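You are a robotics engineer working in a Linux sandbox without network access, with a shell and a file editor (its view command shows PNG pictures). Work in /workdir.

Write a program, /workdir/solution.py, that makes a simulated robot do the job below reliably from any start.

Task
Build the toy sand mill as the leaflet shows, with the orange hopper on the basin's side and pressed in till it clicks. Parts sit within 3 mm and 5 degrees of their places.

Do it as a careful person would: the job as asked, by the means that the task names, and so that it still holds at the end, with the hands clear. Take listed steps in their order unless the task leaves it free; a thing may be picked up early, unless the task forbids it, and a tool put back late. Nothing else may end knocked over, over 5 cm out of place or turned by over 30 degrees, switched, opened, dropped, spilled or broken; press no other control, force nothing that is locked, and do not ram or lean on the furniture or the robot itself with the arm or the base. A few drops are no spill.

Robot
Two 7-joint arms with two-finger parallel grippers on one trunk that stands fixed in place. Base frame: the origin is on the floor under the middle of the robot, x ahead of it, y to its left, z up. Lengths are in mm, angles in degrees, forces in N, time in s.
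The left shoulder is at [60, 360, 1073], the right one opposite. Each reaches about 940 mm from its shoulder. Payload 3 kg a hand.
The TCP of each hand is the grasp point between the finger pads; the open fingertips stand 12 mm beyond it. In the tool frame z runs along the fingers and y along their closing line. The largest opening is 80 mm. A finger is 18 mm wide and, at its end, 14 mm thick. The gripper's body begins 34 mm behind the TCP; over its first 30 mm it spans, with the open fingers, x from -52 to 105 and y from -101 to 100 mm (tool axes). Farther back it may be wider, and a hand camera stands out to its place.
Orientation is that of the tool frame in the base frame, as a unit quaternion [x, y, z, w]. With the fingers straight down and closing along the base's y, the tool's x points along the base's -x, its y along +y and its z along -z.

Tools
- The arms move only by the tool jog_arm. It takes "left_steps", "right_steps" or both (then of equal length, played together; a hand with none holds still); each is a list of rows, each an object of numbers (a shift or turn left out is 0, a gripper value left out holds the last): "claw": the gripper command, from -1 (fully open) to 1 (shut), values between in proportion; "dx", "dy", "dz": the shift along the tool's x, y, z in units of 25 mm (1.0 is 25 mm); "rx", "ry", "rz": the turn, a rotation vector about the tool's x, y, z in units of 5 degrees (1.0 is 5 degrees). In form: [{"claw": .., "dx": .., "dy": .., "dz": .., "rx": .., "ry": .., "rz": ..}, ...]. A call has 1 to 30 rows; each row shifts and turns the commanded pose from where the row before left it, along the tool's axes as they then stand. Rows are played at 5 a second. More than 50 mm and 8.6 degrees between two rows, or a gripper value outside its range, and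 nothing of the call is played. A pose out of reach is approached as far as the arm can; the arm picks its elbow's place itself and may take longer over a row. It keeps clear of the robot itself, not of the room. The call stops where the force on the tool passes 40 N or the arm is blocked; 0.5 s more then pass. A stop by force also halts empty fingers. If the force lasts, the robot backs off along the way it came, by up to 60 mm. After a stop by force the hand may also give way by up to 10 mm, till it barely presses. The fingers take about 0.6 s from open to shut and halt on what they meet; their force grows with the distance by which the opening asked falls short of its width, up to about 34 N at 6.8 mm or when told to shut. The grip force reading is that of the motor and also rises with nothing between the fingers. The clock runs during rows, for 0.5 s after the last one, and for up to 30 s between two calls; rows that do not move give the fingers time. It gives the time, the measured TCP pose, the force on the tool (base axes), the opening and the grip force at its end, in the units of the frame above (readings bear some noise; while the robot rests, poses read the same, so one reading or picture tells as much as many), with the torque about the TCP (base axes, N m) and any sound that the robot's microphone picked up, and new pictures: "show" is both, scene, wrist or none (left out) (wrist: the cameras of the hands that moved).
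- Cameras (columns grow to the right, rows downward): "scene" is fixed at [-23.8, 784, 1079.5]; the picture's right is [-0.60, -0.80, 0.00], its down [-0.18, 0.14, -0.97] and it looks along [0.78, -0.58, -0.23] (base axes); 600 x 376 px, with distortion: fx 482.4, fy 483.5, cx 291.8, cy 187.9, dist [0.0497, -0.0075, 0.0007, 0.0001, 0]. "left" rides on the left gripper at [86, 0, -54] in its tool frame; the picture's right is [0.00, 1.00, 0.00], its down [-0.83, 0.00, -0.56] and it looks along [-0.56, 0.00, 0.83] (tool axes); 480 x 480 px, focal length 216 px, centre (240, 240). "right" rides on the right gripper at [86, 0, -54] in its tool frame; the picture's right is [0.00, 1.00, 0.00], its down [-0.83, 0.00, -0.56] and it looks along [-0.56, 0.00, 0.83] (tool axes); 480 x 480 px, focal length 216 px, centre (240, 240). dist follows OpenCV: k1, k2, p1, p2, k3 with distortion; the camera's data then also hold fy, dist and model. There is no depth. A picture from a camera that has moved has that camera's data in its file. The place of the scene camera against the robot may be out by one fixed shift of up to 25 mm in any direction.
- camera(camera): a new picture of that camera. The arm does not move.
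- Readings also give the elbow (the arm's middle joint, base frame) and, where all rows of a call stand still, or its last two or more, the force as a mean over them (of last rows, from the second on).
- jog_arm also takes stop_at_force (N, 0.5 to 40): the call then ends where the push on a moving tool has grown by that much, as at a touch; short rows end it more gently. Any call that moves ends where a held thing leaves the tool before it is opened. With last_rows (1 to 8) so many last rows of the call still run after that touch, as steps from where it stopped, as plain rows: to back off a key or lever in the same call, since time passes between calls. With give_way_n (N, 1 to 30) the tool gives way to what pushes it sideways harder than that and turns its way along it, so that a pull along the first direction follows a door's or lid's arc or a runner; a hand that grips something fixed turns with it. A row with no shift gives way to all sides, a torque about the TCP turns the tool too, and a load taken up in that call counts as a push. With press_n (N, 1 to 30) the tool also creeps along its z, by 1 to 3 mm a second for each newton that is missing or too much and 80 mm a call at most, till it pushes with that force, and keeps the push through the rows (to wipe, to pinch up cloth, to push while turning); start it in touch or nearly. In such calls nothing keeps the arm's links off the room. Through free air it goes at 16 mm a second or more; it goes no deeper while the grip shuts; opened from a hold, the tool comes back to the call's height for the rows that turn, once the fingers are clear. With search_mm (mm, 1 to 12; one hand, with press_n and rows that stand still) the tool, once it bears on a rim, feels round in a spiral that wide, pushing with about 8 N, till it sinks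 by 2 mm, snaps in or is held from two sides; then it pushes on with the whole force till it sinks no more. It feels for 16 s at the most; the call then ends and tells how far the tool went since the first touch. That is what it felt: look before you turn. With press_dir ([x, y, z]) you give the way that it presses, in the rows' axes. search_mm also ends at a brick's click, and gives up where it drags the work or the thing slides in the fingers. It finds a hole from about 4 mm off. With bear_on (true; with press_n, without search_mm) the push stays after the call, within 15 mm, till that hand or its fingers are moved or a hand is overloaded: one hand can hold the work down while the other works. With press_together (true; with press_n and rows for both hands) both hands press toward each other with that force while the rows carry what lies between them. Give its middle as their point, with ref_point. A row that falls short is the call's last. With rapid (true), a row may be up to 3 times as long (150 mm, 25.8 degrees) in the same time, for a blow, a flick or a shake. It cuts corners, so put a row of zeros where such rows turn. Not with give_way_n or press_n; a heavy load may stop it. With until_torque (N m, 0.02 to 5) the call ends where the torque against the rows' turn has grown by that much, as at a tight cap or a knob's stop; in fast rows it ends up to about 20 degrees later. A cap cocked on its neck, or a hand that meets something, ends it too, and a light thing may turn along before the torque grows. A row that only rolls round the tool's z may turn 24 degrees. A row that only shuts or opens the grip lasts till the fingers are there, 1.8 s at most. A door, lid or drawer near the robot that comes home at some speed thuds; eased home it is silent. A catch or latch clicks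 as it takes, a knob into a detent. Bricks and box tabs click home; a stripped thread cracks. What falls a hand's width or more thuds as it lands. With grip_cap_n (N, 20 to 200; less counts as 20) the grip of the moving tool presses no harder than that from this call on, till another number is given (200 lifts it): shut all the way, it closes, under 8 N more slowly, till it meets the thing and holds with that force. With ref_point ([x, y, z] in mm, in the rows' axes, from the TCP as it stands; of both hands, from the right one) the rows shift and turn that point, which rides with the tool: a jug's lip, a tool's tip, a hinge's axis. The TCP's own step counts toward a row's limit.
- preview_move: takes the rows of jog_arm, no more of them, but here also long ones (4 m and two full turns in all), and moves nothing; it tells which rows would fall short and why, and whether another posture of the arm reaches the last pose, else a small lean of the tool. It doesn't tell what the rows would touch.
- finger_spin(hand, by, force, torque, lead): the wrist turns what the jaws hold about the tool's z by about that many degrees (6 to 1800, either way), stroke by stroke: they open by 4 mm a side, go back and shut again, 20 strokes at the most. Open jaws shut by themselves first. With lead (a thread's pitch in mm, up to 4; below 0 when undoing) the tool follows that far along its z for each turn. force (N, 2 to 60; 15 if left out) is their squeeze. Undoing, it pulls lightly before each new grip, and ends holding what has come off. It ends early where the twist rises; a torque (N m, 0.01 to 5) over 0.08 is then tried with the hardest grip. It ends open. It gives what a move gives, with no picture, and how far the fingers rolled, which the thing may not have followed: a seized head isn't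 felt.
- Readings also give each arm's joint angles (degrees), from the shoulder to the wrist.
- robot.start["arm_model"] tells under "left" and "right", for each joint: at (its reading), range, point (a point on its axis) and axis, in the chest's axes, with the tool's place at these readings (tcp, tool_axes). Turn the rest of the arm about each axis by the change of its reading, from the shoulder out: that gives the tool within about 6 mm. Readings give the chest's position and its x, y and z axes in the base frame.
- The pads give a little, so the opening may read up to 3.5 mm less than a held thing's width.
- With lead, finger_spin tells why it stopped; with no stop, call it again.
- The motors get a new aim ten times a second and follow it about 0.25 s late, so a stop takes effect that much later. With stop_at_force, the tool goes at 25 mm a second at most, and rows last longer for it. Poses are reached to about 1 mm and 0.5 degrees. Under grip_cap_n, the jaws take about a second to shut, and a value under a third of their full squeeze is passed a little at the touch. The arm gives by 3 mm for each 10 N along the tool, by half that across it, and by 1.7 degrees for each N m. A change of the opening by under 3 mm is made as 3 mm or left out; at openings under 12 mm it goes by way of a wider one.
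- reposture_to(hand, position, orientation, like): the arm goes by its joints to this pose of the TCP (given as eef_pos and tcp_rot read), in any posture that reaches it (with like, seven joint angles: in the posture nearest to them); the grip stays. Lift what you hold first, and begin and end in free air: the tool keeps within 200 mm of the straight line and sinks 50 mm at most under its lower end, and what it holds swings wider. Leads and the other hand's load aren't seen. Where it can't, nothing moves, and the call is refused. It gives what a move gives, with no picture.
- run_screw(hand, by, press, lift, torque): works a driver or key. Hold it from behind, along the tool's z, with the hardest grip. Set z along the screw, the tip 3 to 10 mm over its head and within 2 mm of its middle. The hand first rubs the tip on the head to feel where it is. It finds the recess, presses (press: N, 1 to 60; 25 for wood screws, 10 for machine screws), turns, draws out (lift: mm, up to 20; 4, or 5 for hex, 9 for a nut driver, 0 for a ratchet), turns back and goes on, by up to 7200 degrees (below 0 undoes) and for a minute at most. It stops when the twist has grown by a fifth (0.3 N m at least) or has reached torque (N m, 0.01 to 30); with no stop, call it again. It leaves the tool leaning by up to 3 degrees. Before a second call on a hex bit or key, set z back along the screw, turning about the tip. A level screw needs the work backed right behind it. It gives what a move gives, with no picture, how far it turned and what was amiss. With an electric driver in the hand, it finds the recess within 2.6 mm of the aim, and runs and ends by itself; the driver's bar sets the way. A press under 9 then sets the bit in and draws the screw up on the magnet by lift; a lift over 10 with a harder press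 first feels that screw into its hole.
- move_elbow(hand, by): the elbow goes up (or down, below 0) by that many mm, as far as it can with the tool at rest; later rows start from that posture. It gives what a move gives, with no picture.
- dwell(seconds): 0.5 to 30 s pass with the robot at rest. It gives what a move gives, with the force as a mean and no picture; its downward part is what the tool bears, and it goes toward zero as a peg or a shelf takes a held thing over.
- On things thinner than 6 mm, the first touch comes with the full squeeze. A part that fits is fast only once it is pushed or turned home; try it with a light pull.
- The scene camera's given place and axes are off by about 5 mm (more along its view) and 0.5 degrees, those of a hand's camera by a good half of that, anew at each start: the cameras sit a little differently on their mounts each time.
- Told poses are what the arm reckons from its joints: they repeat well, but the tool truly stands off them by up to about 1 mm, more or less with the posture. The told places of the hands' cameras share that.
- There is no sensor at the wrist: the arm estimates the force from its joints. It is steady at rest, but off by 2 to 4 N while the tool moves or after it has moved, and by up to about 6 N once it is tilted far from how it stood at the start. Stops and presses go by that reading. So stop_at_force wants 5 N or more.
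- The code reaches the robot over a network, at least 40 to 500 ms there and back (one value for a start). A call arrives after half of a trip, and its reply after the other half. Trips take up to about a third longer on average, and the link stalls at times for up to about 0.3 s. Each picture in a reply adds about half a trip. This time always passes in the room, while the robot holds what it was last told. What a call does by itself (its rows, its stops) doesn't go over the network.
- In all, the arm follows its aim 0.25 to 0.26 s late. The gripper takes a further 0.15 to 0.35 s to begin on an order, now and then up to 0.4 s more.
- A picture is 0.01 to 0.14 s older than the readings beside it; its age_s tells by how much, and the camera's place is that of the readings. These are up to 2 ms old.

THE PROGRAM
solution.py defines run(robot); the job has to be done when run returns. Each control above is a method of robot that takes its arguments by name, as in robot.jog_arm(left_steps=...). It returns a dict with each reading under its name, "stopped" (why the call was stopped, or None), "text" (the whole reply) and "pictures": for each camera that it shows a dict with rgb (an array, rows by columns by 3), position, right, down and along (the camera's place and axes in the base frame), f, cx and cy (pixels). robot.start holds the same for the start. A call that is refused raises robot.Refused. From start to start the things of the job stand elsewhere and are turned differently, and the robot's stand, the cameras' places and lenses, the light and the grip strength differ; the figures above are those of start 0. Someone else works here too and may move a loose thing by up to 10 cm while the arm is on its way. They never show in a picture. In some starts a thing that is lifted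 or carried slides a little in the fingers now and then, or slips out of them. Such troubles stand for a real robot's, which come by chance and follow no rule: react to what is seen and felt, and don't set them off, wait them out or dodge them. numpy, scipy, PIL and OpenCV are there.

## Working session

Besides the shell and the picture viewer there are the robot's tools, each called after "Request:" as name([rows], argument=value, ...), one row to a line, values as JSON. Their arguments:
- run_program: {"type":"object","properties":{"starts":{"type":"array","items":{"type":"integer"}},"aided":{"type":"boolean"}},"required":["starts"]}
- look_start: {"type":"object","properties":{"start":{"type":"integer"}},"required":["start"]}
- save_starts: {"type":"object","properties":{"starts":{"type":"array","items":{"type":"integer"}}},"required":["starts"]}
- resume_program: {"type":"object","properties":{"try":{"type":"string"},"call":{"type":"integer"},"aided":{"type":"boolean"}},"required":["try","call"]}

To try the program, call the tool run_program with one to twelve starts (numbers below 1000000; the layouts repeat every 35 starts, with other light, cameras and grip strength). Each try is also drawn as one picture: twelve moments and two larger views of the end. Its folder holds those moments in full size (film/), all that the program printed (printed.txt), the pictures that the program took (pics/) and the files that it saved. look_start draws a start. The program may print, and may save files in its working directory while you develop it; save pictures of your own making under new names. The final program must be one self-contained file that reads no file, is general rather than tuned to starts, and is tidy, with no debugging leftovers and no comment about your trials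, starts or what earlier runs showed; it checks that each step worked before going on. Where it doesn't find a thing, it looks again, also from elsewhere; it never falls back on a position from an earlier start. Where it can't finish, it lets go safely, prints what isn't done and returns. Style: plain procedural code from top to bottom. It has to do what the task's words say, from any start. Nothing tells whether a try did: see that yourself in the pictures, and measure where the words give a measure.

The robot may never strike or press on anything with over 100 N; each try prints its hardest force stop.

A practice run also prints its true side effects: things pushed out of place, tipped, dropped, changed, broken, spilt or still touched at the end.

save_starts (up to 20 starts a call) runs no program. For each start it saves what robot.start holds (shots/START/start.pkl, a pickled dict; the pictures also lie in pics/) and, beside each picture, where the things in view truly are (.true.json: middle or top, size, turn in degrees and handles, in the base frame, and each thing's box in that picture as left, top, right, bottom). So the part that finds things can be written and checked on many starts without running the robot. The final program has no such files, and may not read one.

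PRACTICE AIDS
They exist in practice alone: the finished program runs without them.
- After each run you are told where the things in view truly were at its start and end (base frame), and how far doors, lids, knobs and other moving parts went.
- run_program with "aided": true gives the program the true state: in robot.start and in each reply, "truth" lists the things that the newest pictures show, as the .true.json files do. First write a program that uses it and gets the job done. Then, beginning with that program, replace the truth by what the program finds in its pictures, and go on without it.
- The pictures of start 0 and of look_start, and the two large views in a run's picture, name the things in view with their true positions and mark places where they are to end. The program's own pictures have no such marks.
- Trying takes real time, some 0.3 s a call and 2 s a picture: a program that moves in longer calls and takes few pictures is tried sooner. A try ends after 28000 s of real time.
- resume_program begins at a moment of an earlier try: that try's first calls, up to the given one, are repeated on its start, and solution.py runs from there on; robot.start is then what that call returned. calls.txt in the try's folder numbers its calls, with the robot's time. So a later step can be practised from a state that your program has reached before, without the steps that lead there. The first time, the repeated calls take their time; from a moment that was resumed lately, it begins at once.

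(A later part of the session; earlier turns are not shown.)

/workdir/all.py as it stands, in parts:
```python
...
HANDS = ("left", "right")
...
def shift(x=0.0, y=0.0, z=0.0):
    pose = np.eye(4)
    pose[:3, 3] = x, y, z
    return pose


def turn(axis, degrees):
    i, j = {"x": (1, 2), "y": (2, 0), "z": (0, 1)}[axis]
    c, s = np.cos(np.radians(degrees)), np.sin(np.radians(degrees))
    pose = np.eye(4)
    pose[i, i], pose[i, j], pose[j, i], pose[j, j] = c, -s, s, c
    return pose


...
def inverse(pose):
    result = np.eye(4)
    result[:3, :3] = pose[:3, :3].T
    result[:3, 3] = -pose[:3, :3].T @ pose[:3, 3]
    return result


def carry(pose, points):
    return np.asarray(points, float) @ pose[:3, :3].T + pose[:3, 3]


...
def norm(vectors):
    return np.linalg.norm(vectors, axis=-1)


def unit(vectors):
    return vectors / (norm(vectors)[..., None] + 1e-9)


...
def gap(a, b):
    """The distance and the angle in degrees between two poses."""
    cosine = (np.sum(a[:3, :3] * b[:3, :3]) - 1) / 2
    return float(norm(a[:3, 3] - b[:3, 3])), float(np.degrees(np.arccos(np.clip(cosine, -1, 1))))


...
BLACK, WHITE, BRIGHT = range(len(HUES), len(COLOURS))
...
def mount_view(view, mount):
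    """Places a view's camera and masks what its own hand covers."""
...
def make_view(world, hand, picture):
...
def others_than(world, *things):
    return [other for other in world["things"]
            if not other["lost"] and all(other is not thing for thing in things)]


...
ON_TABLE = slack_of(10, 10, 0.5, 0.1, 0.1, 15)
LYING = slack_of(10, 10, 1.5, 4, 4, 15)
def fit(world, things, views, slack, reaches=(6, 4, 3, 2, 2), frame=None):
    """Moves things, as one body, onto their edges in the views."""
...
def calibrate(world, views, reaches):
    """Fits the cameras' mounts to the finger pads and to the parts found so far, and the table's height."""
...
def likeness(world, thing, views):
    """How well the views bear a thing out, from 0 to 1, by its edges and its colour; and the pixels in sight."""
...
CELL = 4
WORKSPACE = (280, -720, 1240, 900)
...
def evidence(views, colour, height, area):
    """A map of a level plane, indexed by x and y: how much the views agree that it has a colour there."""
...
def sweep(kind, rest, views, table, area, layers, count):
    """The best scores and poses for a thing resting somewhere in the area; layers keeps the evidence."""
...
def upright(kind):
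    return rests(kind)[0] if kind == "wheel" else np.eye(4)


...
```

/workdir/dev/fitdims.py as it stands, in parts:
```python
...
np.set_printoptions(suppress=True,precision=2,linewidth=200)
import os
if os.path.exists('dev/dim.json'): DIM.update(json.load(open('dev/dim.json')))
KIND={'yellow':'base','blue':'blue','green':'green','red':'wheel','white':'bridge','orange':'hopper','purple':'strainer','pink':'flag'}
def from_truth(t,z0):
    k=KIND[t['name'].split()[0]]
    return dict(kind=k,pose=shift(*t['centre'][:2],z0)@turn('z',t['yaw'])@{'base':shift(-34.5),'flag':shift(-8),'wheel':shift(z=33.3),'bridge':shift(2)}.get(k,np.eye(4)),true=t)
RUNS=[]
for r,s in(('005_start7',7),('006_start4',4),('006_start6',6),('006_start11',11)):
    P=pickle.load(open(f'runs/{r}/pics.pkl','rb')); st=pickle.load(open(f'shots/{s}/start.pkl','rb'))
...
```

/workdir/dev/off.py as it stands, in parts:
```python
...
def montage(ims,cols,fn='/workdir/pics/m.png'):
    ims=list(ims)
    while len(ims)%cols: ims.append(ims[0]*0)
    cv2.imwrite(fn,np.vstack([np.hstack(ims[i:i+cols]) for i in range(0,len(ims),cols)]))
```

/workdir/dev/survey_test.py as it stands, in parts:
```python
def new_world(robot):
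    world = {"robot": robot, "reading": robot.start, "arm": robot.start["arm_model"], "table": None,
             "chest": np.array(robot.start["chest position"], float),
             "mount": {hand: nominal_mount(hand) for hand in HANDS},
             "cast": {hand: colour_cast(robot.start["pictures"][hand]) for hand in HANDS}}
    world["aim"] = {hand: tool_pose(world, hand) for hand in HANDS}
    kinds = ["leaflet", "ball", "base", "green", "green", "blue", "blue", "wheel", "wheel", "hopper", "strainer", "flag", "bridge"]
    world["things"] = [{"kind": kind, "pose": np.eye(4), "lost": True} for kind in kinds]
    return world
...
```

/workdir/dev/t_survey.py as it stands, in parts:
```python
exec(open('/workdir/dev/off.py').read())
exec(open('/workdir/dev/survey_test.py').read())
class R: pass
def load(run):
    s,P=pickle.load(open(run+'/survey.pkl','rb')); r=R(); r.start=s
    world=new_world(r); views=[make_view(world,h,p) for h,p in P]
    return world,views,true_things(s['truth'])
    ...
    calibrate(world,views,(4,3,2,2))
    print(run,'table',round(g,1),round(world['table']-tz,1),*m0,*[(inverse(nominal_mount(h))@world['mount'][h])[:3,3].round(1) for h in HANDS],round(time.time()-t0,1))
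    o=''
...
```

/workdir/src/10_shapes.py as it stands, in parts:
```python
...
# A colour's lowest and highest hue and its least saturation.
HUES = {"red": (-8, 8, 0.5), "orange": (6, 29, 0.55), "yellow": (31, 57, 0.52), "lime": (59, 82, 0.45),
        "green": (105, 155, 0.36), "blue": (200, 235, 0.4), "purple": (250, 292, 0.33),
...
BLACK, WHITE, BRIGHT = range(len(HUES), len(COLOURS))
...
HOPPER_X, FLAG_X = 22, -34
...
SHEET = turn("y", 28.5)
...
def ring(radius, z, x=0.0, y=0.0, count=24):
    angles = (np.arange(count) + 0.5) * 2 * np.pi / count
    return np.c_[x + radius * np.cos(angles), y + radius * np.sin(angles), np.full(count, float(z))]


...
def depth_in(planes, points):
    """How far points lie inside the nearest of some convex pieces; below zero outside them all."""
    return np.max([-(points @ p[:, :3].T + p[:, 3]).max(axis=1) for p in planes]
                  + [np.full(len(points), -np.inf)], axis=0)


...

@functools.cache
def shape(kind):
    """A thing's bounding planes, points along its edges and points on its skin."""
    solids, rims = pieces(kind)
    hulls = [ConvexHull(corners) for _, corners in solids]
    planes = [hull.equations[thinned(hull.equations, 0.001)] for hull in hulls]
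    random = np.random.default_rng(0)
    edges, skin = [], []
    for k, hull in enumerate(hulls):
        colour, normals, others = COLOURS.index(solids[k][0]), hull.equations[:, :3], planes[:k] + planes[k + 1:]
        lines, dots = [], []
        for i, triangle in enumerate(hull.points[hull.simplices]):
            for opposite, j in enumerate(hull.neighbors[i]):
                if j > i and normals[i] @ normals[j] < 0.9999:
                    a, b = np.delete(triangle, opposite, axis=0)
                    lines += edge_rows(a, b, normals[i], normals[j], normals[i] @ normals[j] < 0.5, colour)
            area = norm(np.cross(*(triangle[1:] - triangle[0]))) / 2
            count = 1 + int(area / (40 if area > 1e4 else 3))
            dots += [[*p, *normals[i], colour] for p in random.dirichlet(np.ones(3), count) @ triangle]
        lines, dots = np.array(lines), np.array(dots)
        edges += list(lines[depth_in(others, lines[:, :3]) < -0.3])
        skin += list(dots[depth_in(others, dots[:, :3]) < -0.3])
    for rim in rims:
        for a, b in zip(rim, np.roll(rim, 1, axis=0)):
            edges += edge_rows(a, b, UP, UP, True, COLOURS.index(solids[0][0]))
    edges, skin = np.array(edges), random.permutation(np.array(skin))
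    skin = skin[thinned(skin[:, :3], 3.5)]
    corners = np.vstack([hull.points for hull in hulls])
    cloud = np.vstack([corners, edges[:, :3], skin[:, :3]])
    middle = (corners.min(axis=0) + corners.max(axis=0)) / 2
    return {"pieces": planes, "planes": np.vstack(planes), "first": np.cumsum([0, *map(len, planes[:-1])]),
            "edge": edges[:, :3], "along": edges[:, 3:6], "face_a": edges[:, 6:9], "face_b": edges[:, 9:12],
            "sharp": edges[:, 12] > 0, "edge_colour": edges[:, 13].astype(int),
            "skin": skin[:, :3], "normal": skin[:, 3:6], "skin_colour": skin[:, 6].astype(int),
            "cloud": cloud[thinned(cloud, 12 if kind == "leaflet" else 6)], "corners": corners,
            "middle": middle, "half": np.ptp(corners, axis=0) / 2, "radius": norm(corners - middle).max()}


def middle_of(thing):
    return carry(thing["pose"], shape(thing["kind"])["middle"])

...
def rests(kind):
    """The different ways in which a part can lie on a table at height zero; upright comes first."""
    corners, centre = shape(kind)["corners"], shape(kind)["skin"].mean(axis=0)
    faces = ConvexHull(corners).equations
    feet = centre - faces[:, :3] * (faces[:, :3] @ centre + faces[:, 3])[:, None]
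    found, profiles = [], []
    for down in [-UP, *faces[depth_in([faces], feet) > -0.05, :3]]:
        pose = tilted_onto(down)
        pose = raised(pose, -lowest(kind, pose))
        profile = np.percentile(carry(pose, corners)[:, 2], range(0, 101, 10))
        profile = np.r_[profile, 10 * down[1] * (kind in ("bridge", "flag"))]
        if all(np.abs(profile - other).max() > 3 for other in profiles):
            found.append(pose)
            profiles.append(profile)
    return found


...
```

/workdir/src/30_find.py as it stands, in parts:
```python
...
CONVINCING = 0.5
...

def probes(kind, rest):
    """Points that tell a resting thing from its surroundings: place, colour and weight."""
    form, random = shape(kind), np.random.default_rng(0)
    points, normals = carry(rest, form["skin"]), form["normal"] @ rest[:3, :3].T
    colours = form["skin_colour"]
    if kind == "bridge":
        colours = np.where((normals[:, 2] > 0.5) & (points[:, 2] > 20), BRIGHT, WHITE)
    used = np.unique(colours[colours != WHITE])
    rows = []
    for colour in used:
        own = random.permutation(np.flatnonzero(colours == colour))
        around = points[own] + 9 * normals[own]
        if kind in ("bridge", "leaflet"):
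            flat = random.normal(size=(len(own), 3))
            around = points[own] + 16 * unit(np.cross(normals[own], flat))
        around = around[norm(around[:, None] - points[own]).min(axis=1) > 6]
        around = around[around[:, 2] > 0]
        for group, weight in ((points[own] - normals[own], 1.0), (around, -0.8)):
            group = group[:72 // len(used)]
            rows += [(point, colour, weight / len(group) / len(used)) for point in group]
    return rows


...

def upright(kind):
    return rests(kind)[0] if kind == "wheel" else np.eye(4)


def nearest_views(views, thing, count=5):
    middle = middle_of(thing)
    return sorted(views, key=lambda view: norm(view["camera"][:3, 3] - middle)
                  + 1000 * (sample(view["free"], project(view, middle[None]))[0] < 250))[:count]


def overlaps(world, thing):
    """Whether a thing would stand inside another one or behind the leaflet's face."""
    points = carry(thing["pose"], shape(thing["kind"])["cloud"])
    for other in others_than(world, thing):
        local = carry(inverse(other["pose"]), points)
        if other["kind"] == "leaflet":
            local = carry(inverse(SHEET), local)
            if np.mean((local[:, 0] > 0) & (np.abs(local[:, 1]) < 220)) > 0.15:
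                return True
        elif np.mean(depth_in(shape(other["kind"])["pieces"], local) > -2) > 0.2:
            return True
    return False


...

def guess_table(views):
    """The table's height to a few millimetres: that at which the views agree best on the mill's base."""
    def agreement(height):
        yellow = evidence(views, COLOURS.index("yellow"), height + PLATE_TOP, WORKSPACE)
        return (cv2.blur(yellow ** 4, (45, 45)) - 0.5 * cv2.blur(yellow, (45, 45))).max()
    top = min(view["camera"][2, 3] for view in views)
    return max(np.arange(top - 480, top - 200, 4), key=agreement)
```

View /workdir/pics/m.png

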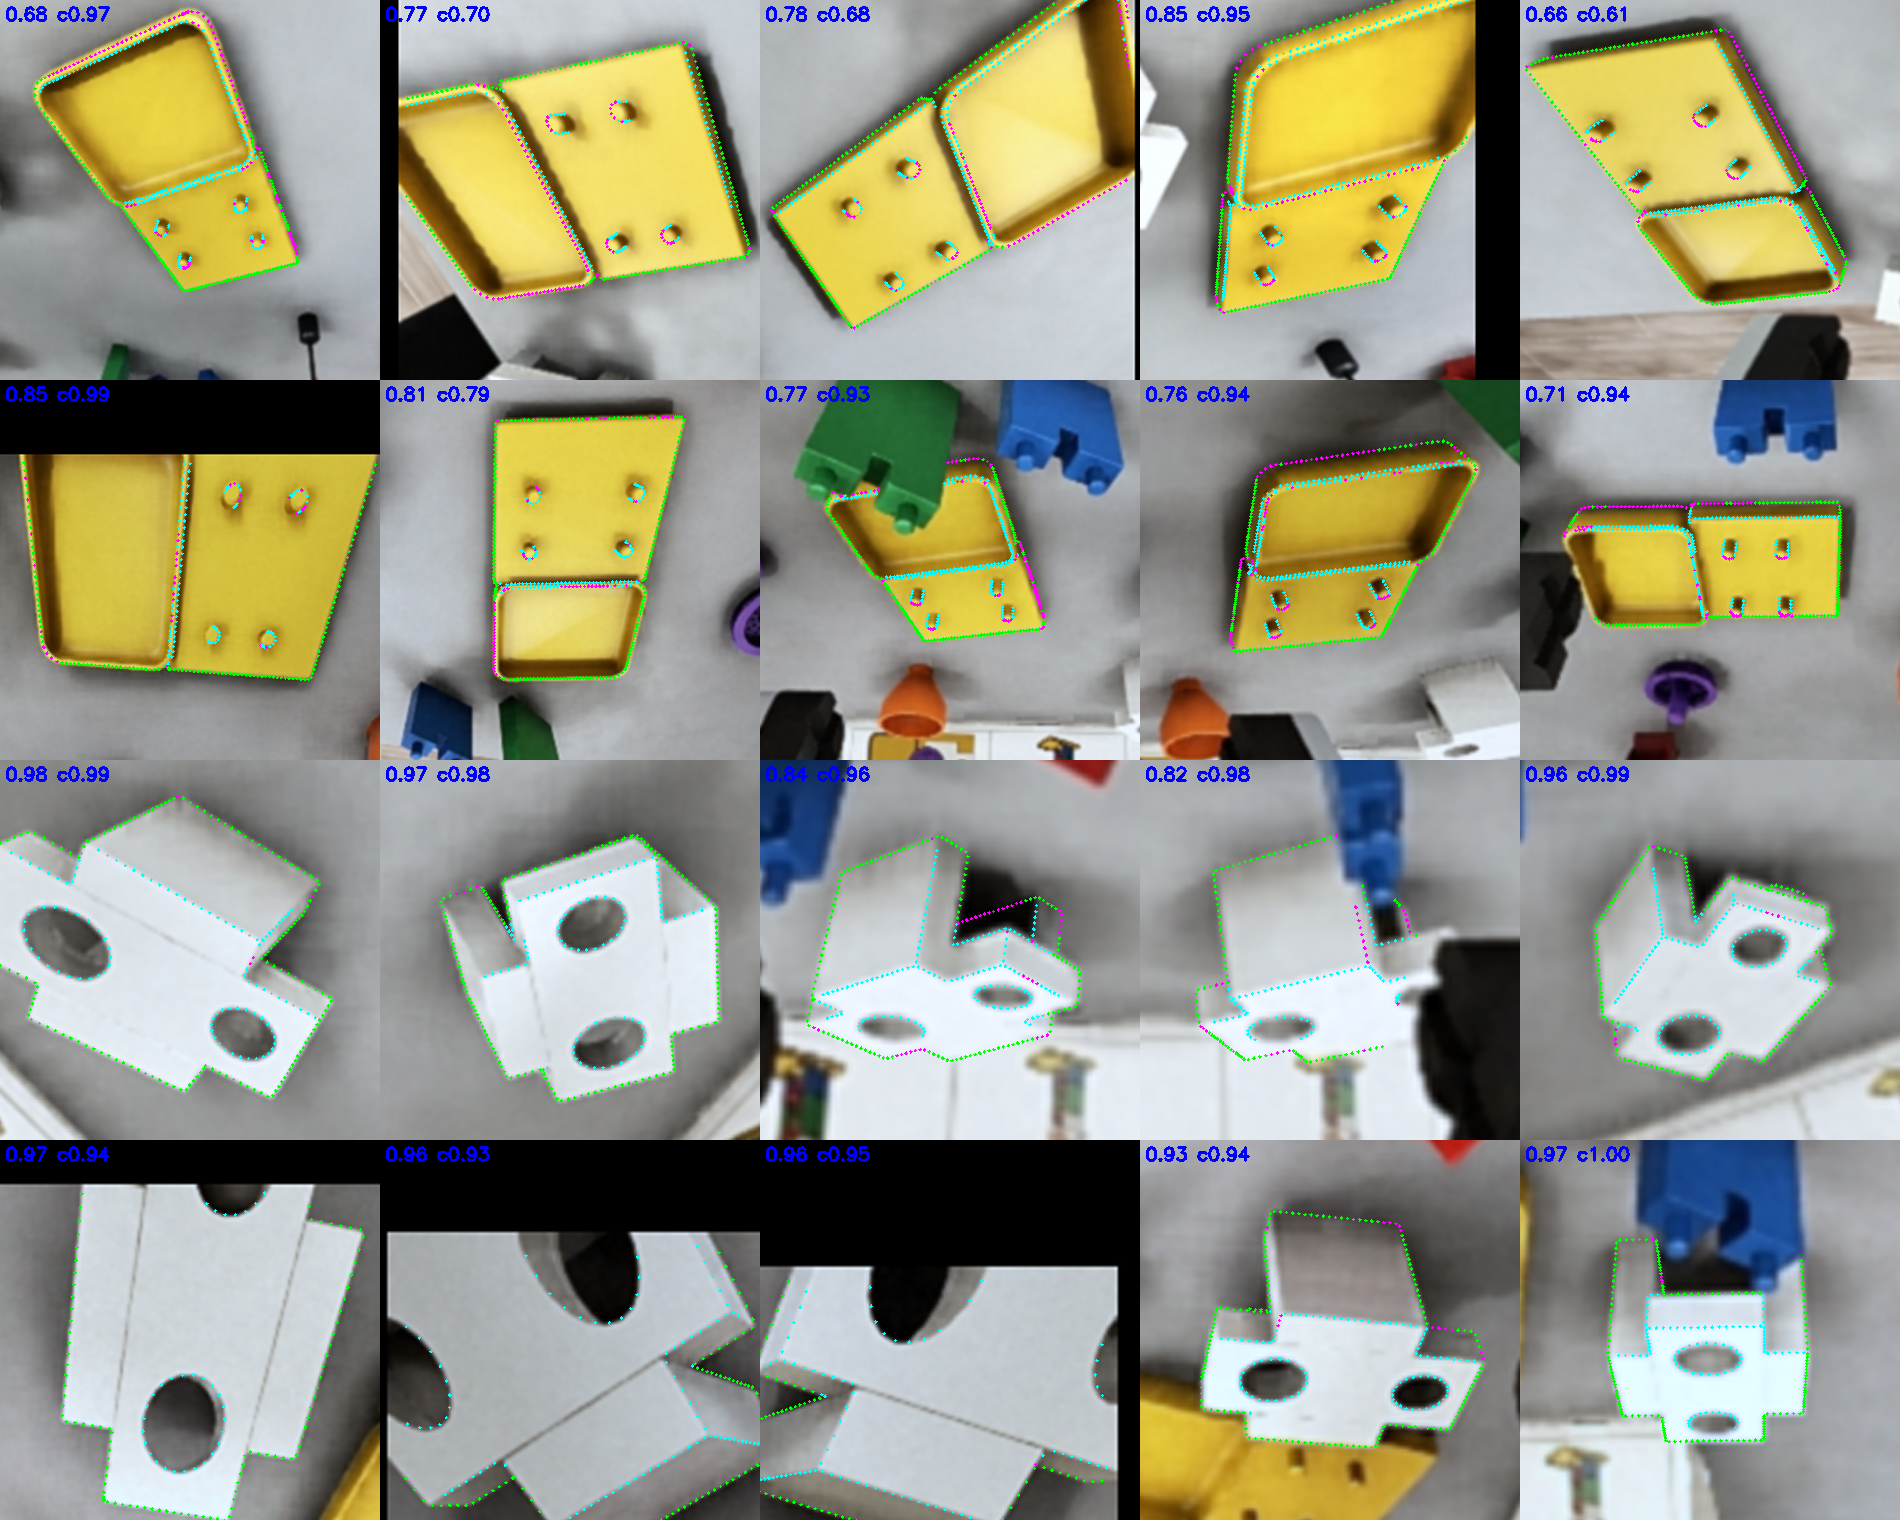

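```bash
cd /workdir && cat > dev/t_br.py <<'EOF'
import sys; sys.path.insert(0,'/workdir/dev')
from t_survey import *
ims=[]
for a in sys.argv[1:]:
    st,kind,n=a.split(','); run='runs/008_start'+st
    world,views,T=load(run); _,world['mount'],world['table']=pickle.load(open(run+'/found.pkl','rb'))
    for v in views: mount_view(v,world['mount'][v['hand']])
    th=[t for t in T if t['kind']==kind][int(n)]
    L={}; f=sweep(kind,upright(kind),views,world['table'],WORKSPACE,L,20)
    print(a,th['pose'][:2,3].round(),[(round(s,2),round(gap(p,th['pose'])[0]),round(gap(p,th['pose'])[1])) for s,p in f])
    col={'bridge':BRIGHT,'wheel':0,'green':4,'flag':7}[kind]
    e=evidence(views,col,world['table']+{'bridge':52,'wheel':40,'green':50,'flag':73}[kind],WORKSPACE)
    im=cv2.cvtColor((e*255).astype(np.uint8),cv2.COLOR_GRAY2BGR)
    c=(th['pose'][:2,3]-WORKSPACE[:2])/CELL; cv2.circle(im,(int(c[1]),int(c[0])),20,(0,0,255),1)
    ims.append(cv2.resize(im,None,fx=1.5,fy=1.5))
montage(ims,3)
EOF
python3 dev/t_br.py 5,bridge,0 9,bridge,0 1,bridge,0 10,wheel,1 7,green,0 1,flag,0; python3 dev/t_br.py 10,wheel,0 7,green,1 | cut -c1-300;python3 dev/t_br.py 5,bridge,0 9,bridge,0 1,bridge,0 10,wheel,1 7,green,0 1,flag,0 >/dev/null
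```

```text
5,bridge,0 [799. 396.] [(0.62, 581, 33), (0.6, 578, 73), (0.55, 9, 77), (0.54, 581, 163), (0.53, 4, 3), (0.51, 474, 113), (0.5, 683, 153), (0.5, 586, 113), (0.49, 28, 133), (0.49, 13, 127), (0.49, 484, 153), (0.48, 21, 83), (0.48, 393, 133), (0.47, 667, 113), (0.47, 389, 93), (0.47, 759, 153), (0.47, 521, 123), (0.46, 670, 127), (0.46, 555, 163), (0.46, 28, 43)]
9,bridge,0 [730. 270.] [(0.59, 736, 77), (0.53, 472, 33), (0.52, 15, 133), (0.52, 586, 33), (0.52, 731, 33), (0.52, 472, 67), (0.51, 18, 177), (0.51, 581, 123), (0.51, 1008, 167), (0.51, 532, 103), (0.5, 15, 127), (0.5, 584, 73), (0.48, 476, 73), (0.48, 15, 93), (0.48, 743, 7), (0.48, 703, 63), (0.48, 497, 153), (0.46, 464, 17), (0.46, 1020, 177), (0.45, 1013, 37)]
1,bridge,0 [560. 402.] [(0.68, 2, 1), (0.63, 5, 141), (0.61, 10, 101), (0.59, 8, 41), (0.54, 823, 129), (0.53, 702, 139), (0.53, 755, 131), (0.53, 822, 121), (0.52, 26, 131), (0.51, 20, 81), (0.51, 699, 141), (0.51, 695, 179), (0.5, 735, 179), (0.49, 20, 41), (0.49, 783, 101), (0.49, 705, 99), (0.48, 820, 19), (0.48, 647, 41), (0.48, 1092, 39), (0.47, 836, 89)]
10,wheel,1 [ 566. -182.] [(0.41, 3, 176), (0.4, 532, 36), (0.38, 524, 84), (0.38, 6, 144), (0.37, 10, 104), (0.36, 524, 166), (0.35, 6, 116), (0.34, 552, 106), (0.33, 21, 104), (0.32, 552, 146), (0.31, 23, 144), (0.3, 24, 126), (0.29, 504, 46), (0.29, 560, 144), (0.26, 28, 144), (0.26, 34, 4), (0.25, 496, 64), (0.24, 37, 54), (0.23, 35, 176), (0.23, 495, 24)]
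7,green,0 [ 506. -251.] [(0.5, 2, 2), (0.45, 152, 62), (0.37, 156, 78), (0.33, 8, 142), (0.29, 9, 42), (0.27, 170, 162), (0.27, 29, 142), (0.27, 135, 48), (0.26, 31, 158), (0.26, 21, 98), (0.23, 136, 12), (0.23, 31, 42), (0.23, 21, 102), (0.23, 19, 78), (0.23, 156, 138), (0.23, 165, 62), (0.22, 28, 2), (0.22, 19, 62), (0.21, 169, 2), (0.21, 163, 158)]
1,flag,0 [860. 320.] [(0.44, 0, 1), (0.36, 6, 41), (0.32, 0, 99), (0.31, 0, 39), (0.24, 910, 81), (0.22, 543, 151), (0.22, 910, 171), (0.21, 594, 109), (0.21, 543, 119), (0.21, 909, 41), (0.2, 461, 141), (0.2, 747, 169), (0.2, 542, 169), (0.2, 598, 69), (0.2, 537, 79), (0.2, 586, 79), (0.19, 585, 39), (0.19, 904, 131), (0.19, 747, 71), (0.19, 750, 69)]
10,wheel,0 [612. 349.] [(0.41, 535, 46), (0.4, 4, 174), (0.38, 9, 54), (0.38, 539, 6), (0.37, 523, 34), (0.36, 9, 56), (0.35, 539, 106), (0.34, 19, 116), (0.33, 550, 34), (0.32, 19, 76), (0.31, 512, 6), (0.3, 512, 96), (0.29, 29, 176), (0.29, 27, 6), (0.26, 541, 6), (0.26, 510, 134), (0.25, 37, 74),
7,green,1 [ 572. -390.] [(0.5, 152, 104), (0.45, 2, 164), (0.37, 2, 24), (0.33, 152, 116), (0.29, 147, 144), (0.27, 18, 96), (0.27, 182, 116), (0.27, 27, 54), (0.26, 135, 56), (0.26, 134, 4), (0.23, 18, 114), (0.23, 175, 144), (0.23, 175, 156), (0.23, 154, 24), (0.23, 31, 36), (0.23, 36, 164), (0.22
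```

View /workdir/pics/m.png

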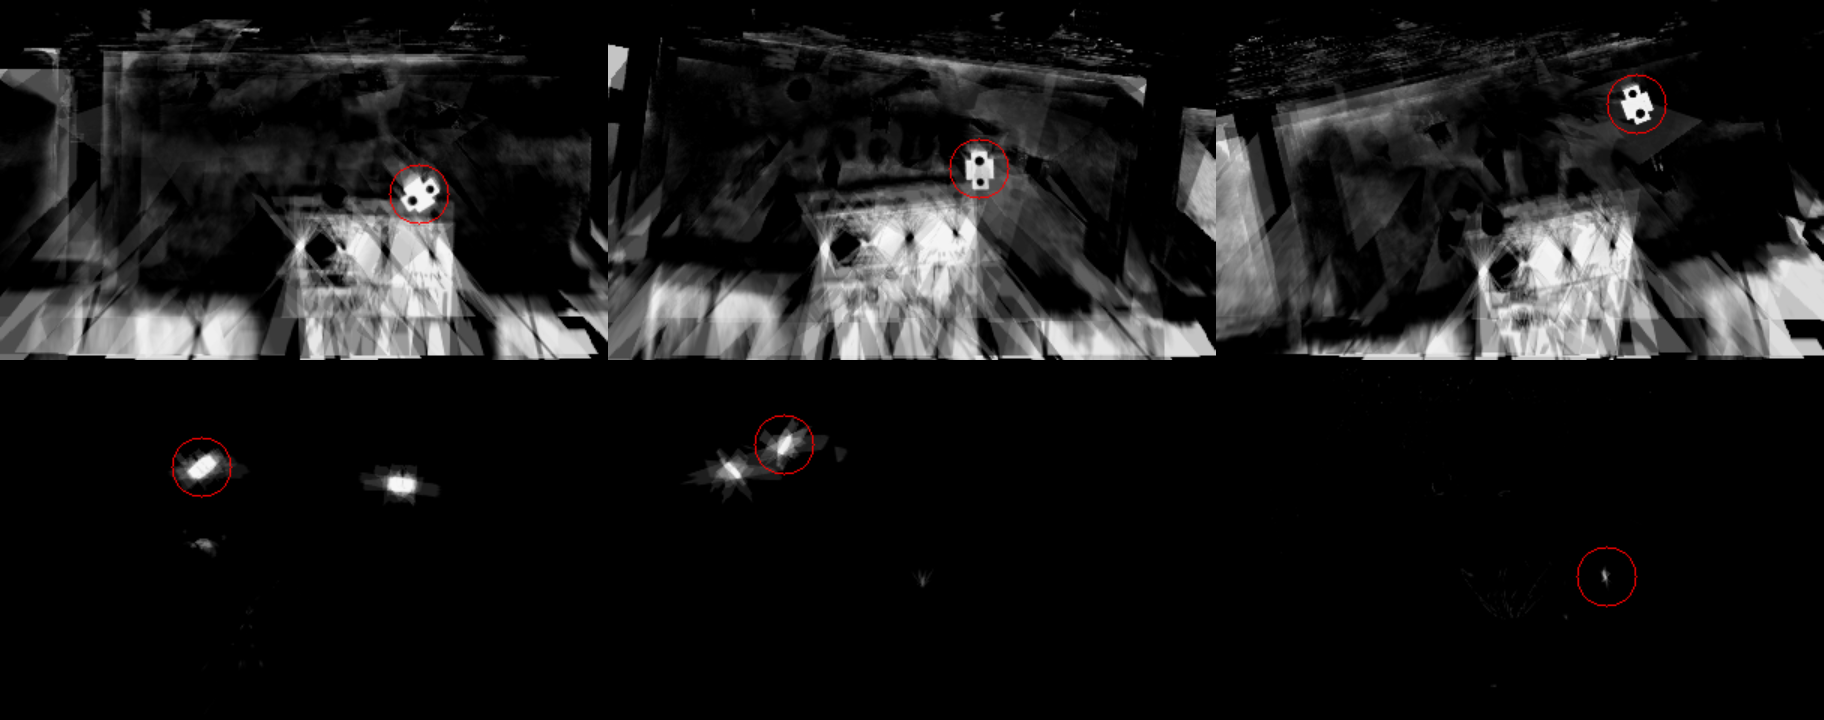

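```bash
cd /workdir && python3 - <<'EOF'
s=open('src/30_find.py').read()
a=s.index('def probes'); b=s.index('def upright')
s=s[:a]+'''@functools.cache
def probes(kind, rest_number):
    """Points that tell a resting thing from its surroundings: place, colour and weight."""
    form, rest, random = shape(kind), rests(kind)[rest_number], np.random.default_rng(0)
    points, normals = carry(rest, form["skin"]), form["normal"] @ rest[:3, :3].T
    colours = form["skin_colour"]
    if kind == "bridge":
        colours = np.where((normals[:, 2] > 0.5) & (points[:, 2] > 20), BRIGHT, WHITE)
    used = np.unique(colours[colours != WHITE])
    rows = []
    for colour in used:
        own = random.permutation(np.flatnonzero(colours == colour))
        around = points[own] + 9 * normals[own]
        if kind in ("bridge", "leaflet"):
            around = points[own] + 14 * unit(np.cross(normals[own], random.normal(size=(len(own), 3))))
        around = around[(norm(around[:, None] - points[own]).min(axis=1) > 6) & (around[:, 2] > 0)]
        groups = [(points[own] - normals[own], 1.0), (around, -0.8)]
        if kind == "bridge" and rest_number == 0:
            holes = np.vstack([ring(5, 52, x, count=6) for x in (HOPPER_X, FLAG_X)])
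            solid = norm(points[own, None] - holes).min(axis=1) > 9
            groups = [(points[own[solid]], 1.5), (around, -0.7), (holes, -0.7)]
        for group, weight in groups:
            group = group[:72 // len(used)]
            rows += [(point, colour, weight / len(group) / len(used)) for point in group]
    return rows


def sweep(world, thing, rest_number, views, area, layers):
    """The best scores and poses for a thing resting somewhere in the area; layers keeps the evidence."""
    kind, table = thing["kind"], world["table"]
    marks, rest = probes(kind, rest_number), rests(kind)[rest_number]
    points = np.array([point for point, _, _ in marks])
    border = 1 + int(norm(points[:, :2]).max() / CELL)
    maps = []
    for point, colour, weight in marks:
        key = (colour, CELL * round((table + point[2]) / CELL))
        if key not in layers:
            layers[key] = evidence(views, *key, area)
        maps.append(np.pad(layers[key] * np.float32(weight), border))
    rows, columns = np.array(maps[0].shape) - 2 * border
    is_round = kind in ("hopper", "strainer", "ball") and abs(rest[2, 2]) > 0.99
    yaws = [0] if is_round else range(-60, 61, 2) if kind == "leaflet" else range(0, 360, 10)
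    scores = np.zeros((len(yaws), rows, columns), np.float32)
    for score, yaw in zip(scores, yaws):
        cells = border + np.round(carry(turn("z", yaw), points)[:, :2] / CELL).astype(int)
        for layer, (i, j) in zip(maps, cells):
            score += layer[i:i + rows, j:j + columns]
    best = []
    for _ in range(40):
        k, i, j = np.unravel_index(scores.argmax(), scores.shape)
        pose = shift(area[0] + CELL * i, area[1] + CELL * j, table) @ turn("z", yaws[k]) @ rest
        if len(best) < 5 and scores[k, i, j] > 0.08 and not overlaps(world, thing, pose):
            best.append((float(scores[k, i, j]), pose))
        alike = np.abs((np.array(yaws) - yaws[k] + 90) % 180 - 90) < 25
        scores[alike, max(i - 6, 0):i + 7, max(j - 6, 0):j + 7] = -1
    return [(score, pose) for score, pose in best if score > 0.5 * best[0][0]]


'''+s[s.index('def nearest_views'):]
a=s.index('def overlaps'); b=s.index('def guess_table')
s=s[:a]+'''def overlaps(world, thing, pose):
    """Whether a thing would stand inside another one or behind the leaflet's face."""
    points = carry(pose, shape(thing["kind"])["cloud"])
    for other in others_than(world, thing):
        local = carry(inverse(other["pose"]), points)
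        if other["kind"] == "leaflet":
            local = carry(inverse(SHEET), local)
            if np.mean(local[:, 0] > np.where(np.abs(local[:, 1]) < 220, 0, 150)) > 0.15:
                return True
        elif norm(local).min() < 130 and np.mean(depth_in(shape(other["kind"])["pieces"], local) > -2) > 0.3:
            return True
    return False


def hunt(world, thing, views, area=WORKSPACE, fallen=False):
    """Searches the views for a thing and, where it shows convincingly, sets its pose."""
    kind, last, layers, trials = thing["kind"], thing["pose"], {}, []
    for k in range(len(rests(kind)) if fallen else 1):
        for score, pose in sweep(world, thing, k, views, area, layers):
            if kind == "leaflet":
                trials.append((score, score, pose))
                continue
            centre = shift(*carry(pose, shape(kind)["middle"]))
            for yaw in (0, 180) if kind in ("bridge", "base") or k > 0 else (0,):
                thing["pose"] = centre @ turn("z", yaw) @ inverse(centre) @ pose
                near = nearest_views(views, thing)
                fit(world, [thing], near, LYING if k else ON_TABLE, (12, 9, 7, 5, 4, 3, 2))
                if not overlaps(world, thing, thing["pose"]):
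                    match = likeness(world, thing, near)[0]
                    trials.append((match + 0.5 * score, match, thing["pose"]))
    _, match, pose = max(trials, key=lambda trial: trial[0], default=(0, 0, last))
    thing["lost"] = match < CONVINCING
    thing["pose"] = last if thing["lost"] else pose
    return match


'''+s[b:]
open('src/30_find.py','w').write(s)
s=open('src/10_shapes.py').read()
s=s.replace('"yellow": (31, 57, 0.52)','"yellow": (33, 58, 0.43)').replace('"lime": (59, 82, 0.45)','"lime": (59, 82, 0.4)')
s=s.replace('''    corners, centre = shape(kind)["corners"], shape(kind)["skin"].mean(axis=0)
''','''    if kind in ("leaflet", "ball", "base"):
        return [np.eye(4)]
    corners, centre = shape(kind)["corners"], shape(kind)["skin"].mean(axis=0)
''')
open('src/10_shapes.py','w').write(s)
s=open('dev/survey_test.py').read()
s=s.replace('["leaflet", "ball", "base", "green", "green", "blue", "blue", "wheel", "wheel", "hopper", "strainer", "flag", "bridge"]','["leaflet", "green", "green", "blue", "blue", "wheel", "wheel", "ball", "base", "hopper", "strainer", "bridge", "flag"]')
open('dev/survey_test.py','w').write(s)
s=open('dev/t_survey.py').read()
a=s.index("    S=[]"); b=s.index("    print(run,'table'")
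s=s[:a]+'''    import os
    if os.environ.get('HIGH'): views=views[:4]+[make_view(world,h,world['robot'].start['pictures'][h]) for h in HANDS]
    world['table']+=3
    for th in world['things'][:5]: hunt(world,th,views)
    calibrate(world,views,(8,6,4,3,3,2,2))
    S=[hunt(world,th,views) if th['lost'] or th['kind']=='leaflet' else likeness(world,th,nearest_views(views,th))[0] for th in world['things']]
    calibrate(world,views,(4,3,2,2))
'''+s[b:]
open('dev/t_survey.py','w').write(s)
EOF
export OMP_NUM_THREADS=1 OPENBLAS_NUM_THREADS=1; ls -d runs/008_* | HIGH=1 xargs -P2 -n1 python3 dev/t_survey.py | cut -c1-230; ls -d runs/008_* | xargs -P2 -n1 python3 dev/t_survey.py | grep -v table
```

```text
runs/008_start0 table -6.8 -2.1 [-0.7  1.8 -3.6] [-1.6  3.5 -0.1] [-1.   1.7 -3.6] [-1.3  3.4 -0.1] 14.3
 lea 0.46 gre 0.88/2.9/0 gre 0.81/2.7/0 blu 0.86/2.2/0 blu 0.77/2.1/0 whe 0.84/2.2/0 whe 0.81/3.8/1 bal 0.81 bas 0.79/2.9/1 hop 0.73/3.2/0 str 0.84/2.6/0 bri 0.92/2.1/0 fla 0.54/2.1/2
runs/008_start1 table -7.5 -0.4 [-2.7 -0.7 -0.9] [-3.9  0.4 -3.5] [-2.8 -1.1 -0.8] [-4.  -0.2 -3.2] 15.0
 lea 0.50 gre 0.90/0.7/0 gre 0.94/1.3/1 blu 0.95/0.8/0 blu 0.95/1.1/0 whe 0.87/1.3/0 whe 0.88/1.4/0 bal 0.90/1.1/0 bas 0.82/2.1/0 hop 0.88/1.7/0 str 0.91/2.8/0 bri 0.93/1.3/0 fla 0.67/1.8/0
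runs/008_start10 table -3.7 -1.0 [ 2.3 -0.4  1.8] [-0.2  0.9  1.1] [ 2.  -0.9  2. ] [0.1 0.9 1.1] 14.4
 lea 0.53 gre 0.93/1.3/1 gre 0.80/1.1/1 blu 0.93/2.8/0 blu 0.88/1.2/0 whe 0.86/1.6/0 whe 0.85/1.1/0 bal 0.95/0.8/0 bas 0.71/1.6/0 hop 0.79/1.9/0 str 0.93/0.9/0 bri 0.91/1.4/0 fla 0.61/1.3/2
runs/008_start11 table -2.2 0.0 [ 2.3  0.8 -0.3] [ 0.2  0.8 -5.2] [ 2.3  1.  -0.4] [ 0.6  0.4 -5. ] 14.0
 lea 0.46 gre 0.91/0.4/1 gre 0.84/0.8/0 blu 0.90/0.8/1 blu 0.94/0.7/0 whe 0.85/0.9/1 whe 0.81/0.5/0 bal 0.92/1.1/0 bas 0.87/0.8/0 hop 0.81/0.5/0 str 0.85/0.3/0 bri 0.90/0.3/0 fla 0.56/1.4/0
runs/008_start2 table -4.2 -0.0 [3.2 1.1 1.1] [-1.8 -0.2 -3.1] [2.6 1.  1.1] [-1.6 -0.2 -3.1] 13.7
 lea 0.54 gre 0.91/1.5/0 gre 0.89/1.2/0 blu 0.92/1.0/0 blu 0.90/1.7/1 whe 0.84/1.4/0 whe 0.82/1.0/1 bal 0.89/0.7/0 bas 0.85/1.5/0 hop 0.85/0.4/0 str 0.85/0.9/0 bri 0.97/1.1/0 fla 0.70/1.4/1
runs/008_start3 table -3.2 0.1 [ 0.1 -0.2 -0.3] [-0.3 -2.6  0.2] [ 0.1 -0.3 -0.4] [-0.1 -3.2  0.4] 14.1
 lea 0.56 gre 0.91/1.2/1 gre 0.89/1.2/0 blu 0.92/0.9/0 blu 0.95/1.3/0 whe 0.85/0.8/0 whe 0.86/1.2/0 bal 0.89/0.7/0 bas 0.76/1.2/0 hop 0.88/0.9/0 str 0.88/1.2/0 bri 0.96/0.9/0 fla 0.71/1.3/3
runs/008_start5 table -5.4 -0.1 [ 2.4 -1.8 -3.1] [ 0.5  2.5 -2.3] [ 2.4 -1.5 -3.2] [ 1.   2.2 -2.2] 14.6
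 lea 0.56 gre 0.87/0.7/0 gre 0.81/1.5/1 blu 0.94/1.2/0 blu 0.90/0.7/0 whe 0.84/1.0/0 whe 0.82/1.4/0 bal 0.84 bas 0.76/0.5/1 hop 0.78/0.7/0 str 0.91/0.7/0 bri 0.91/1.0/0 fla 0.70/0.9/1
runs/008_start4 table -3.6 -0.2 [ 2.2  2.7 -3.5] [-0.2 -0.2  3.2] [ 2.1  2.5 -3.5] [ 0.3 -0.3  3.3] 15.5
 lea 0.51 gre 0.90/1.0/1 gre 0.83/1.0/1 blu 0.91/0.8/0 blu 0.93/1.3/0 whe 0.84/0.7/0 whe 0.81/1.1/1 bal 0.87/0.5/0 bas 0.83/0.7/0 hop 0.76/0.6/0 str 0.90/0.7/0 bri 0.91/0.6/1 fla 0.84/1.5/0
runs/008_start7 table -2.4 -0.6 [-0.1 -2.1  2.3] [-0.9 -0.6 -2.7] [ 0.1 -2.   2.2] [-0.  -0.1 -2.9] 14.4
 lea 0.47/1135.4/4 gre 0.87/1.0/0 gre 0.86/0.9/0 blu 0.71/0.8/1 blu 0.80/0.6/1 whe 0.89/0.8/0 whe 0.81/1.2/0 bal 0.71/1.2/0 bas 0.72/0.4/0 hop 0.75/1.2/0 str 0.85/0.9/0 bri 0.92/0.7/0 fla 0.74/0.6/1
runs/008_start6 table -2.1 -0.1 [ 3.6  0.4 -0.2] [-0.6  0.2 -3.1] [ 3.2  0.3 -0.2] [-0.8  0.5 -3.2] 15.0
 lea 0.43 gre 0.85/0.8/2 gre 0.85/0.2/1 blu 0.90/0.9/0 blu 0.89/0.5/0 whe 0.86/0.3/0 whe 0.82/0.5/0 bal 0.91/1.2/0 bas 0.75/0.7/0 hop 0.74/0.5/0 str 0.86/1.0/0 bri 0.93/0.7/0 fla 0.64/0.2/3
runs/008_start8 table -2.7 -1.0 [2.1 1.9 0.6] [0.2 1.1 1.5] [2.2 2.2 0.4] [0.4 1.4 1.3] 14.4
 lea 0.43 gre 0.85/2.5/1 gre 0.84/1.4/0 blu 0.92/1.8/1 blu 0.86/1.6/0 whe 0.80/1.3/1 whe 0.74/1.1/0 bal 0.80 bas 0.75/1.3/1 hop 0.80/1.9/0 str 0.85/3.6/0 bri 0.89/1.7/0 fla 0.66/1.2/1
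runs/008_start9 table -4.7 -0.4 [-0.   0.8 -2.9] [ 0.  -1.2  4.3] [-0.5  0.7 -2.8] [ 0.1 -1.1  4.3] 14.6
 lea 0.52 gre 0.89/0.9/0 gre 0.88/0.5/0 blu 0.94/1.0/0 blu 0.94/0.6/0 whe 0.85/0.4/0 whe 0.78/1.0/0 bal 0.89/0.6/0 bas 0.82/0.8/0 hop 0.82/0.6/0 str 0.88/1.4/0 bri 0.89/0.9/0 fla 0.83/0.6/1
 lea 0.49 gre 0.87/1.0/0 gre 0.88/0.7/0 blu 0.89/0.9/0 blu 0.88/0.9/0 whe 0.82/0.8/0 whe 0.81/0.9/1 bal 0.80 bas 0.80/0.8/0 hop 0.77/1.0/0 str 0.89/0.7/0 bri 0.94/0.8/0 fla 0.88/0.8/0
 lea 0.50 gre 0.86/0.2/0 gre 0.92/0.3/1 blu 0.96/0.2/0 blu 0.91/0.3/0 whe 0.90/0.6/0 whe 0.87/0.3/0 bal 0.80/0.9/0 bas 0.79/0.8/0 hop 0.83/0.9/0 str 0.95/0.9/0 bri 0.93/0.7/0 fla 0.61/0.8/1
 lea 0.47 gre 0.82/1.0/0 gre 0.90/1.1/0 blu 0.89/1.4/0 blu 0.91/0.5/0 whe 0.84/0.3/0 whe 0.84/0.8/0 bal 0.83/1.9/0 bas 0.77/1.1/0 hop 0.78/1.3/0 str 0.88/1.5/0 bri 0.92/0.9/0 fla 0.77/0.6/1
 lea 0.55 gre 0.94/1.0/1 gre 0.82/1.0/0 blu 0.94/2.1/0 blu 0.94/1.0/0 whe 0.87/1.0/0 whe 0.81/1.1/0 bal 0.82/0.8/0 bas 0.84/0.9/0 hop 0.85/0.8/0 str 0.82/0.6/0 bri 0.89/1.2/0 fla 0.69/1.1/1
 lea 0.54 gre 0.90/0.8/0 gre 0.87/0.8/0 blu 0.91/0.7/0 blu 0.89/1.3/1 whe 0.85/0.6/0 whe 0.81/0.9/0 bal 0.84/1.2/0 bas 0.81/1.3/1 hop 0.82/0.9/0 str 0.89/1.6/0 bri 0.94/1.0/0 fla 0.94/1.1/0
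 lea 0.58 gre 0.91/0.5/0 gre 0.89/0.5/0 blu 0.96/0.7/1 blu 0.94/0.4/1 whe 0.90/1.0/0 whe 0.85/0.8/0 bal 0.89/1.1/0 bas 0.76/0.8/1 hop 0.87/0.7/0 str 0.89/0.8/0 bri 0.87/0.6/0 fla 0.82/0.7/0
 lea 0.57 gre 0.92/0.7/0 gre 0.84/1.0/1 blu 0.95/1.0/0 blu 0.90/0.6/0 whe 0.90/1.0/0 whe 0.84/0.6/0 bal 0.81 bas 0.83/0.6/1 hop 0.88/0.6/0 str 0.90/0.6/0 bri 0.92/0.8/0 fla 0.94/0.9/0
 lea 0.52 gre 0.92/0.5/0 gre 0.87/0.8/1 blu 0.90/1.2/0 blu 0.93/0.9/0 whe 0.87/1.0/0 whe 0.85/0.5/0 bal 0.77/0.9/0 bas 0.80/0.9/0 hop 0.83/0.7/0 str 0.87/0.8/0 bri 0.91/0.5/0 fla 0.92/1.3/0
 lea 0.45/1135.4/4 gre 0.86/0.6/0 gre 0.70/1.0/0 blu 0.86/0.2/0 blu 0.89/0.5/0 whe 0.90/0.7/0 whe 0.87/0.5/0 bal 0.67/0.6/0 bas 0.74/1.1/0 hop 0.73/1.2/0 str 0.85/0.1/0 bri 0.94/0.1/0 fla 0.84/0.8/0
 lea 0.45 gre 0.90/0.2/1 gre 0.87/0.5/0 blu 0.93/0.4/0 blu 0.93/0.8/0 whe 0.81/0.5/0 whe 0.81/0.4/0 bal 0.79/0.6/0 bas 0.80/1.1/1 hop 0.70/0.4/0 str 0.92/0.7/0 bri 0.92/0.6/0 fla 0.80/0.2/0
 lea 0.45 gre 0.83/0.6/0 gre 0.88/0.7/0 blu 0.94/1.2/0 blu 0.95/1.3/0 whe 0.85/0.4/0 whe 0.80/0.8/0 bal 0.76 bas 0.81/0.9/0 hop 0.75/0.8/0 str 0.85/1.7/0 bri 0.92/1.0/0 fla 0.90/0.7/0
 lea 0.55 gre 0.92/0.7/0 gre 0.87/0.4/1 blu 0.95/0.4/0 blu 0.96/0.3/0 whe 0.90/0.5/0 whe 0.87/0.5/0 bal 0.78/0.8/0 bas 0.84/0.6/0 hop 0.81/0.1/0 str 0.91/0.8/0 bri 0.97/0.2/1 fla 0.82/0.2/2
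```

```bash
cd /workdir && sed -i 's/trials.append((score, score, pose))/trials.append((score, 2 * score, pose))/' src/30_find.py && cut -c1-230 runs/007_start23/printed.txt | head -40; grep -c . runs/007_start23/printed.txt; grep -n "elbow\|reposture" runs/007_start23/solution.py; cat runs/008_start0/calls.txt | cut -c1-120 | head -30
```

```text
left t 2.0 to [600. 200. 950.] err [ 0.2 -0.4  0.2] [0.11 0.23 0.  ] F [-1.8, 0.3, -0.3] w 80.0 [2.5, 11.9, 14.3, 122.7, -4.1, 46.1, 19.4] None
right t 45.2 to [ 500. -300. 1100.] err [ 0.1 -0.4  0.5] [-0.1  -0.29 -0.25] F [0.3, 1.1, 0.6] w 80.0 [-69.4, -52.4, 78.6, 125.1, 1.5, 78.8, 97.7] None
pic 0 cam
3
69:    r=robot.reposture_to(hand=h,position=[600,200,1000],orientation=[0,1,0,0],like=[16,10,0,120,0,50,16]); print(r['text'],r.keys(),cam(),file=f)
1 2.0 s jog_arm
2 2.1 s camera
3 4.6 s jog_arm
4 4.7 s camera
5 8.8 s jog_arm
6 10.2 s reposture_to
7 10.3 s camera
8 14.4 s jog_arm
9 16.2 s reposture_to
10 16.4 s camera
11 18.5 s jog_arm
12 18.6 s camera
13 21.2 s jog_arm
14 22.9 s reposture_to
15 23.0 s camera
16 25.7 s jog_arm
17 26.9 s reposture_to
18 27.1 s camera
19 31.1 s jog_arm
20 31.3 s camera
21 35.5 s jog_arm
22 36.8 s reposture_to
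23 36.9 s camera
24 40.2 s jog_arm
25 40.3 s camera
26 45.4 s jog_arm
27 47.2 s reposture_to
28 47.3 s camera
29 51.0 s jog_arm
30 53.0 s jog_arm
```

```bash
cd /workdir && python3 - <<'EOF'
import pickle
s,P=pickle.load(open('/workdir/runs/008_start0/survey.pkl','rb'))
for h in ('left','right'):
    for k,v in s['arm_model'][h].items(): print(h,k,v)
EOF
ls runs/008_start1/film | head -20
```

```text
left at [3.32, -24.68, 3.57, 143.5, 1.73, 61.17, 5.71]
left range [[-164.0, 164.0], [-99.0, 99.0], [-164.0, 164.0], [6.0, 174.0], [-164.0, 164.0], [-33.0, 179.0], [-209.0, 119.0]]
left point [[60.0, 360.0, 0.0], [60.0, 360.0, 0.0], [-71.7, 367.6, 287.1], [2.7, 358.2, 321.5], [376.7, 318.1, 208.4], [376.7, 318.1, 208.4], [464.2, 309.3, 101.4]]
left axis [[0.0, 0.0, -1.0], [0.0579, 0.9983, 0.0], [0.4168, -0.0242, -0.9087], [0.1142, 0.9931, 0.026], [-0.8715, 0.0876, 0.4826], [0.0997, 0.995, -0.0005], [0.0005, 0.0005, 1.0]]
left slides [False, False, False, False, False, False, False]
left tcp [464.1, 309.3, 1.4]
left tool_axes [[-1.0, 0.0002, 0.0005], [0.0002, 1.0, -0.0005], [-0.0005, -0.0005, -1.0]]
right at [31.59, -14.17, 9.57, 134.33, 2.71, 59.68, 39.51]
right range [[-164.0, 164.0], [-99.0, 99.0], [-164.0, 164.0], [6.0, 174.0], [-164.0, 164.0], [-33.0, 179.0], [-209.0, 119.0]]
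right point [[60.0, -360.0, 0.0], [60.0, -360.0, 0.0], [-5.9, -400.5, 306.4], [54.1, -347.5, 326.3], [339.5, -107.2, 203.6], [339.5, -107.2, 203.6], [407.4, -51.2, 96.5]]
right axis [[0.0, 0.0, 1.0], [-0.5239, 0.8518, 0.0], [-0.2085, -0.1282, 0.9696], [-0.6538, 0.7555, -0.0407], [0.666, 0.5491, -0.5049], [-0.6361, 0.7716, 0.0002], [-0.0002, 0.0001, -1.0]]
right slides [False, False, False, False, False, False, False]
right tcp [407.3, -51.2, -3.5]
right tool_axes [[-1.0, 0.0002, 0.0002], [0.0002, 1.0, 0.0001], [-0.0002, 0.0001, -1.0]]
00_0s.png
01_9s.png
02_23s.png
03_28s.png
04_40s.png
05_46s.png
06_57s.png
07_63s.png
08_78s.png
09_84s.png
10_96s.png
11_96s.png
```

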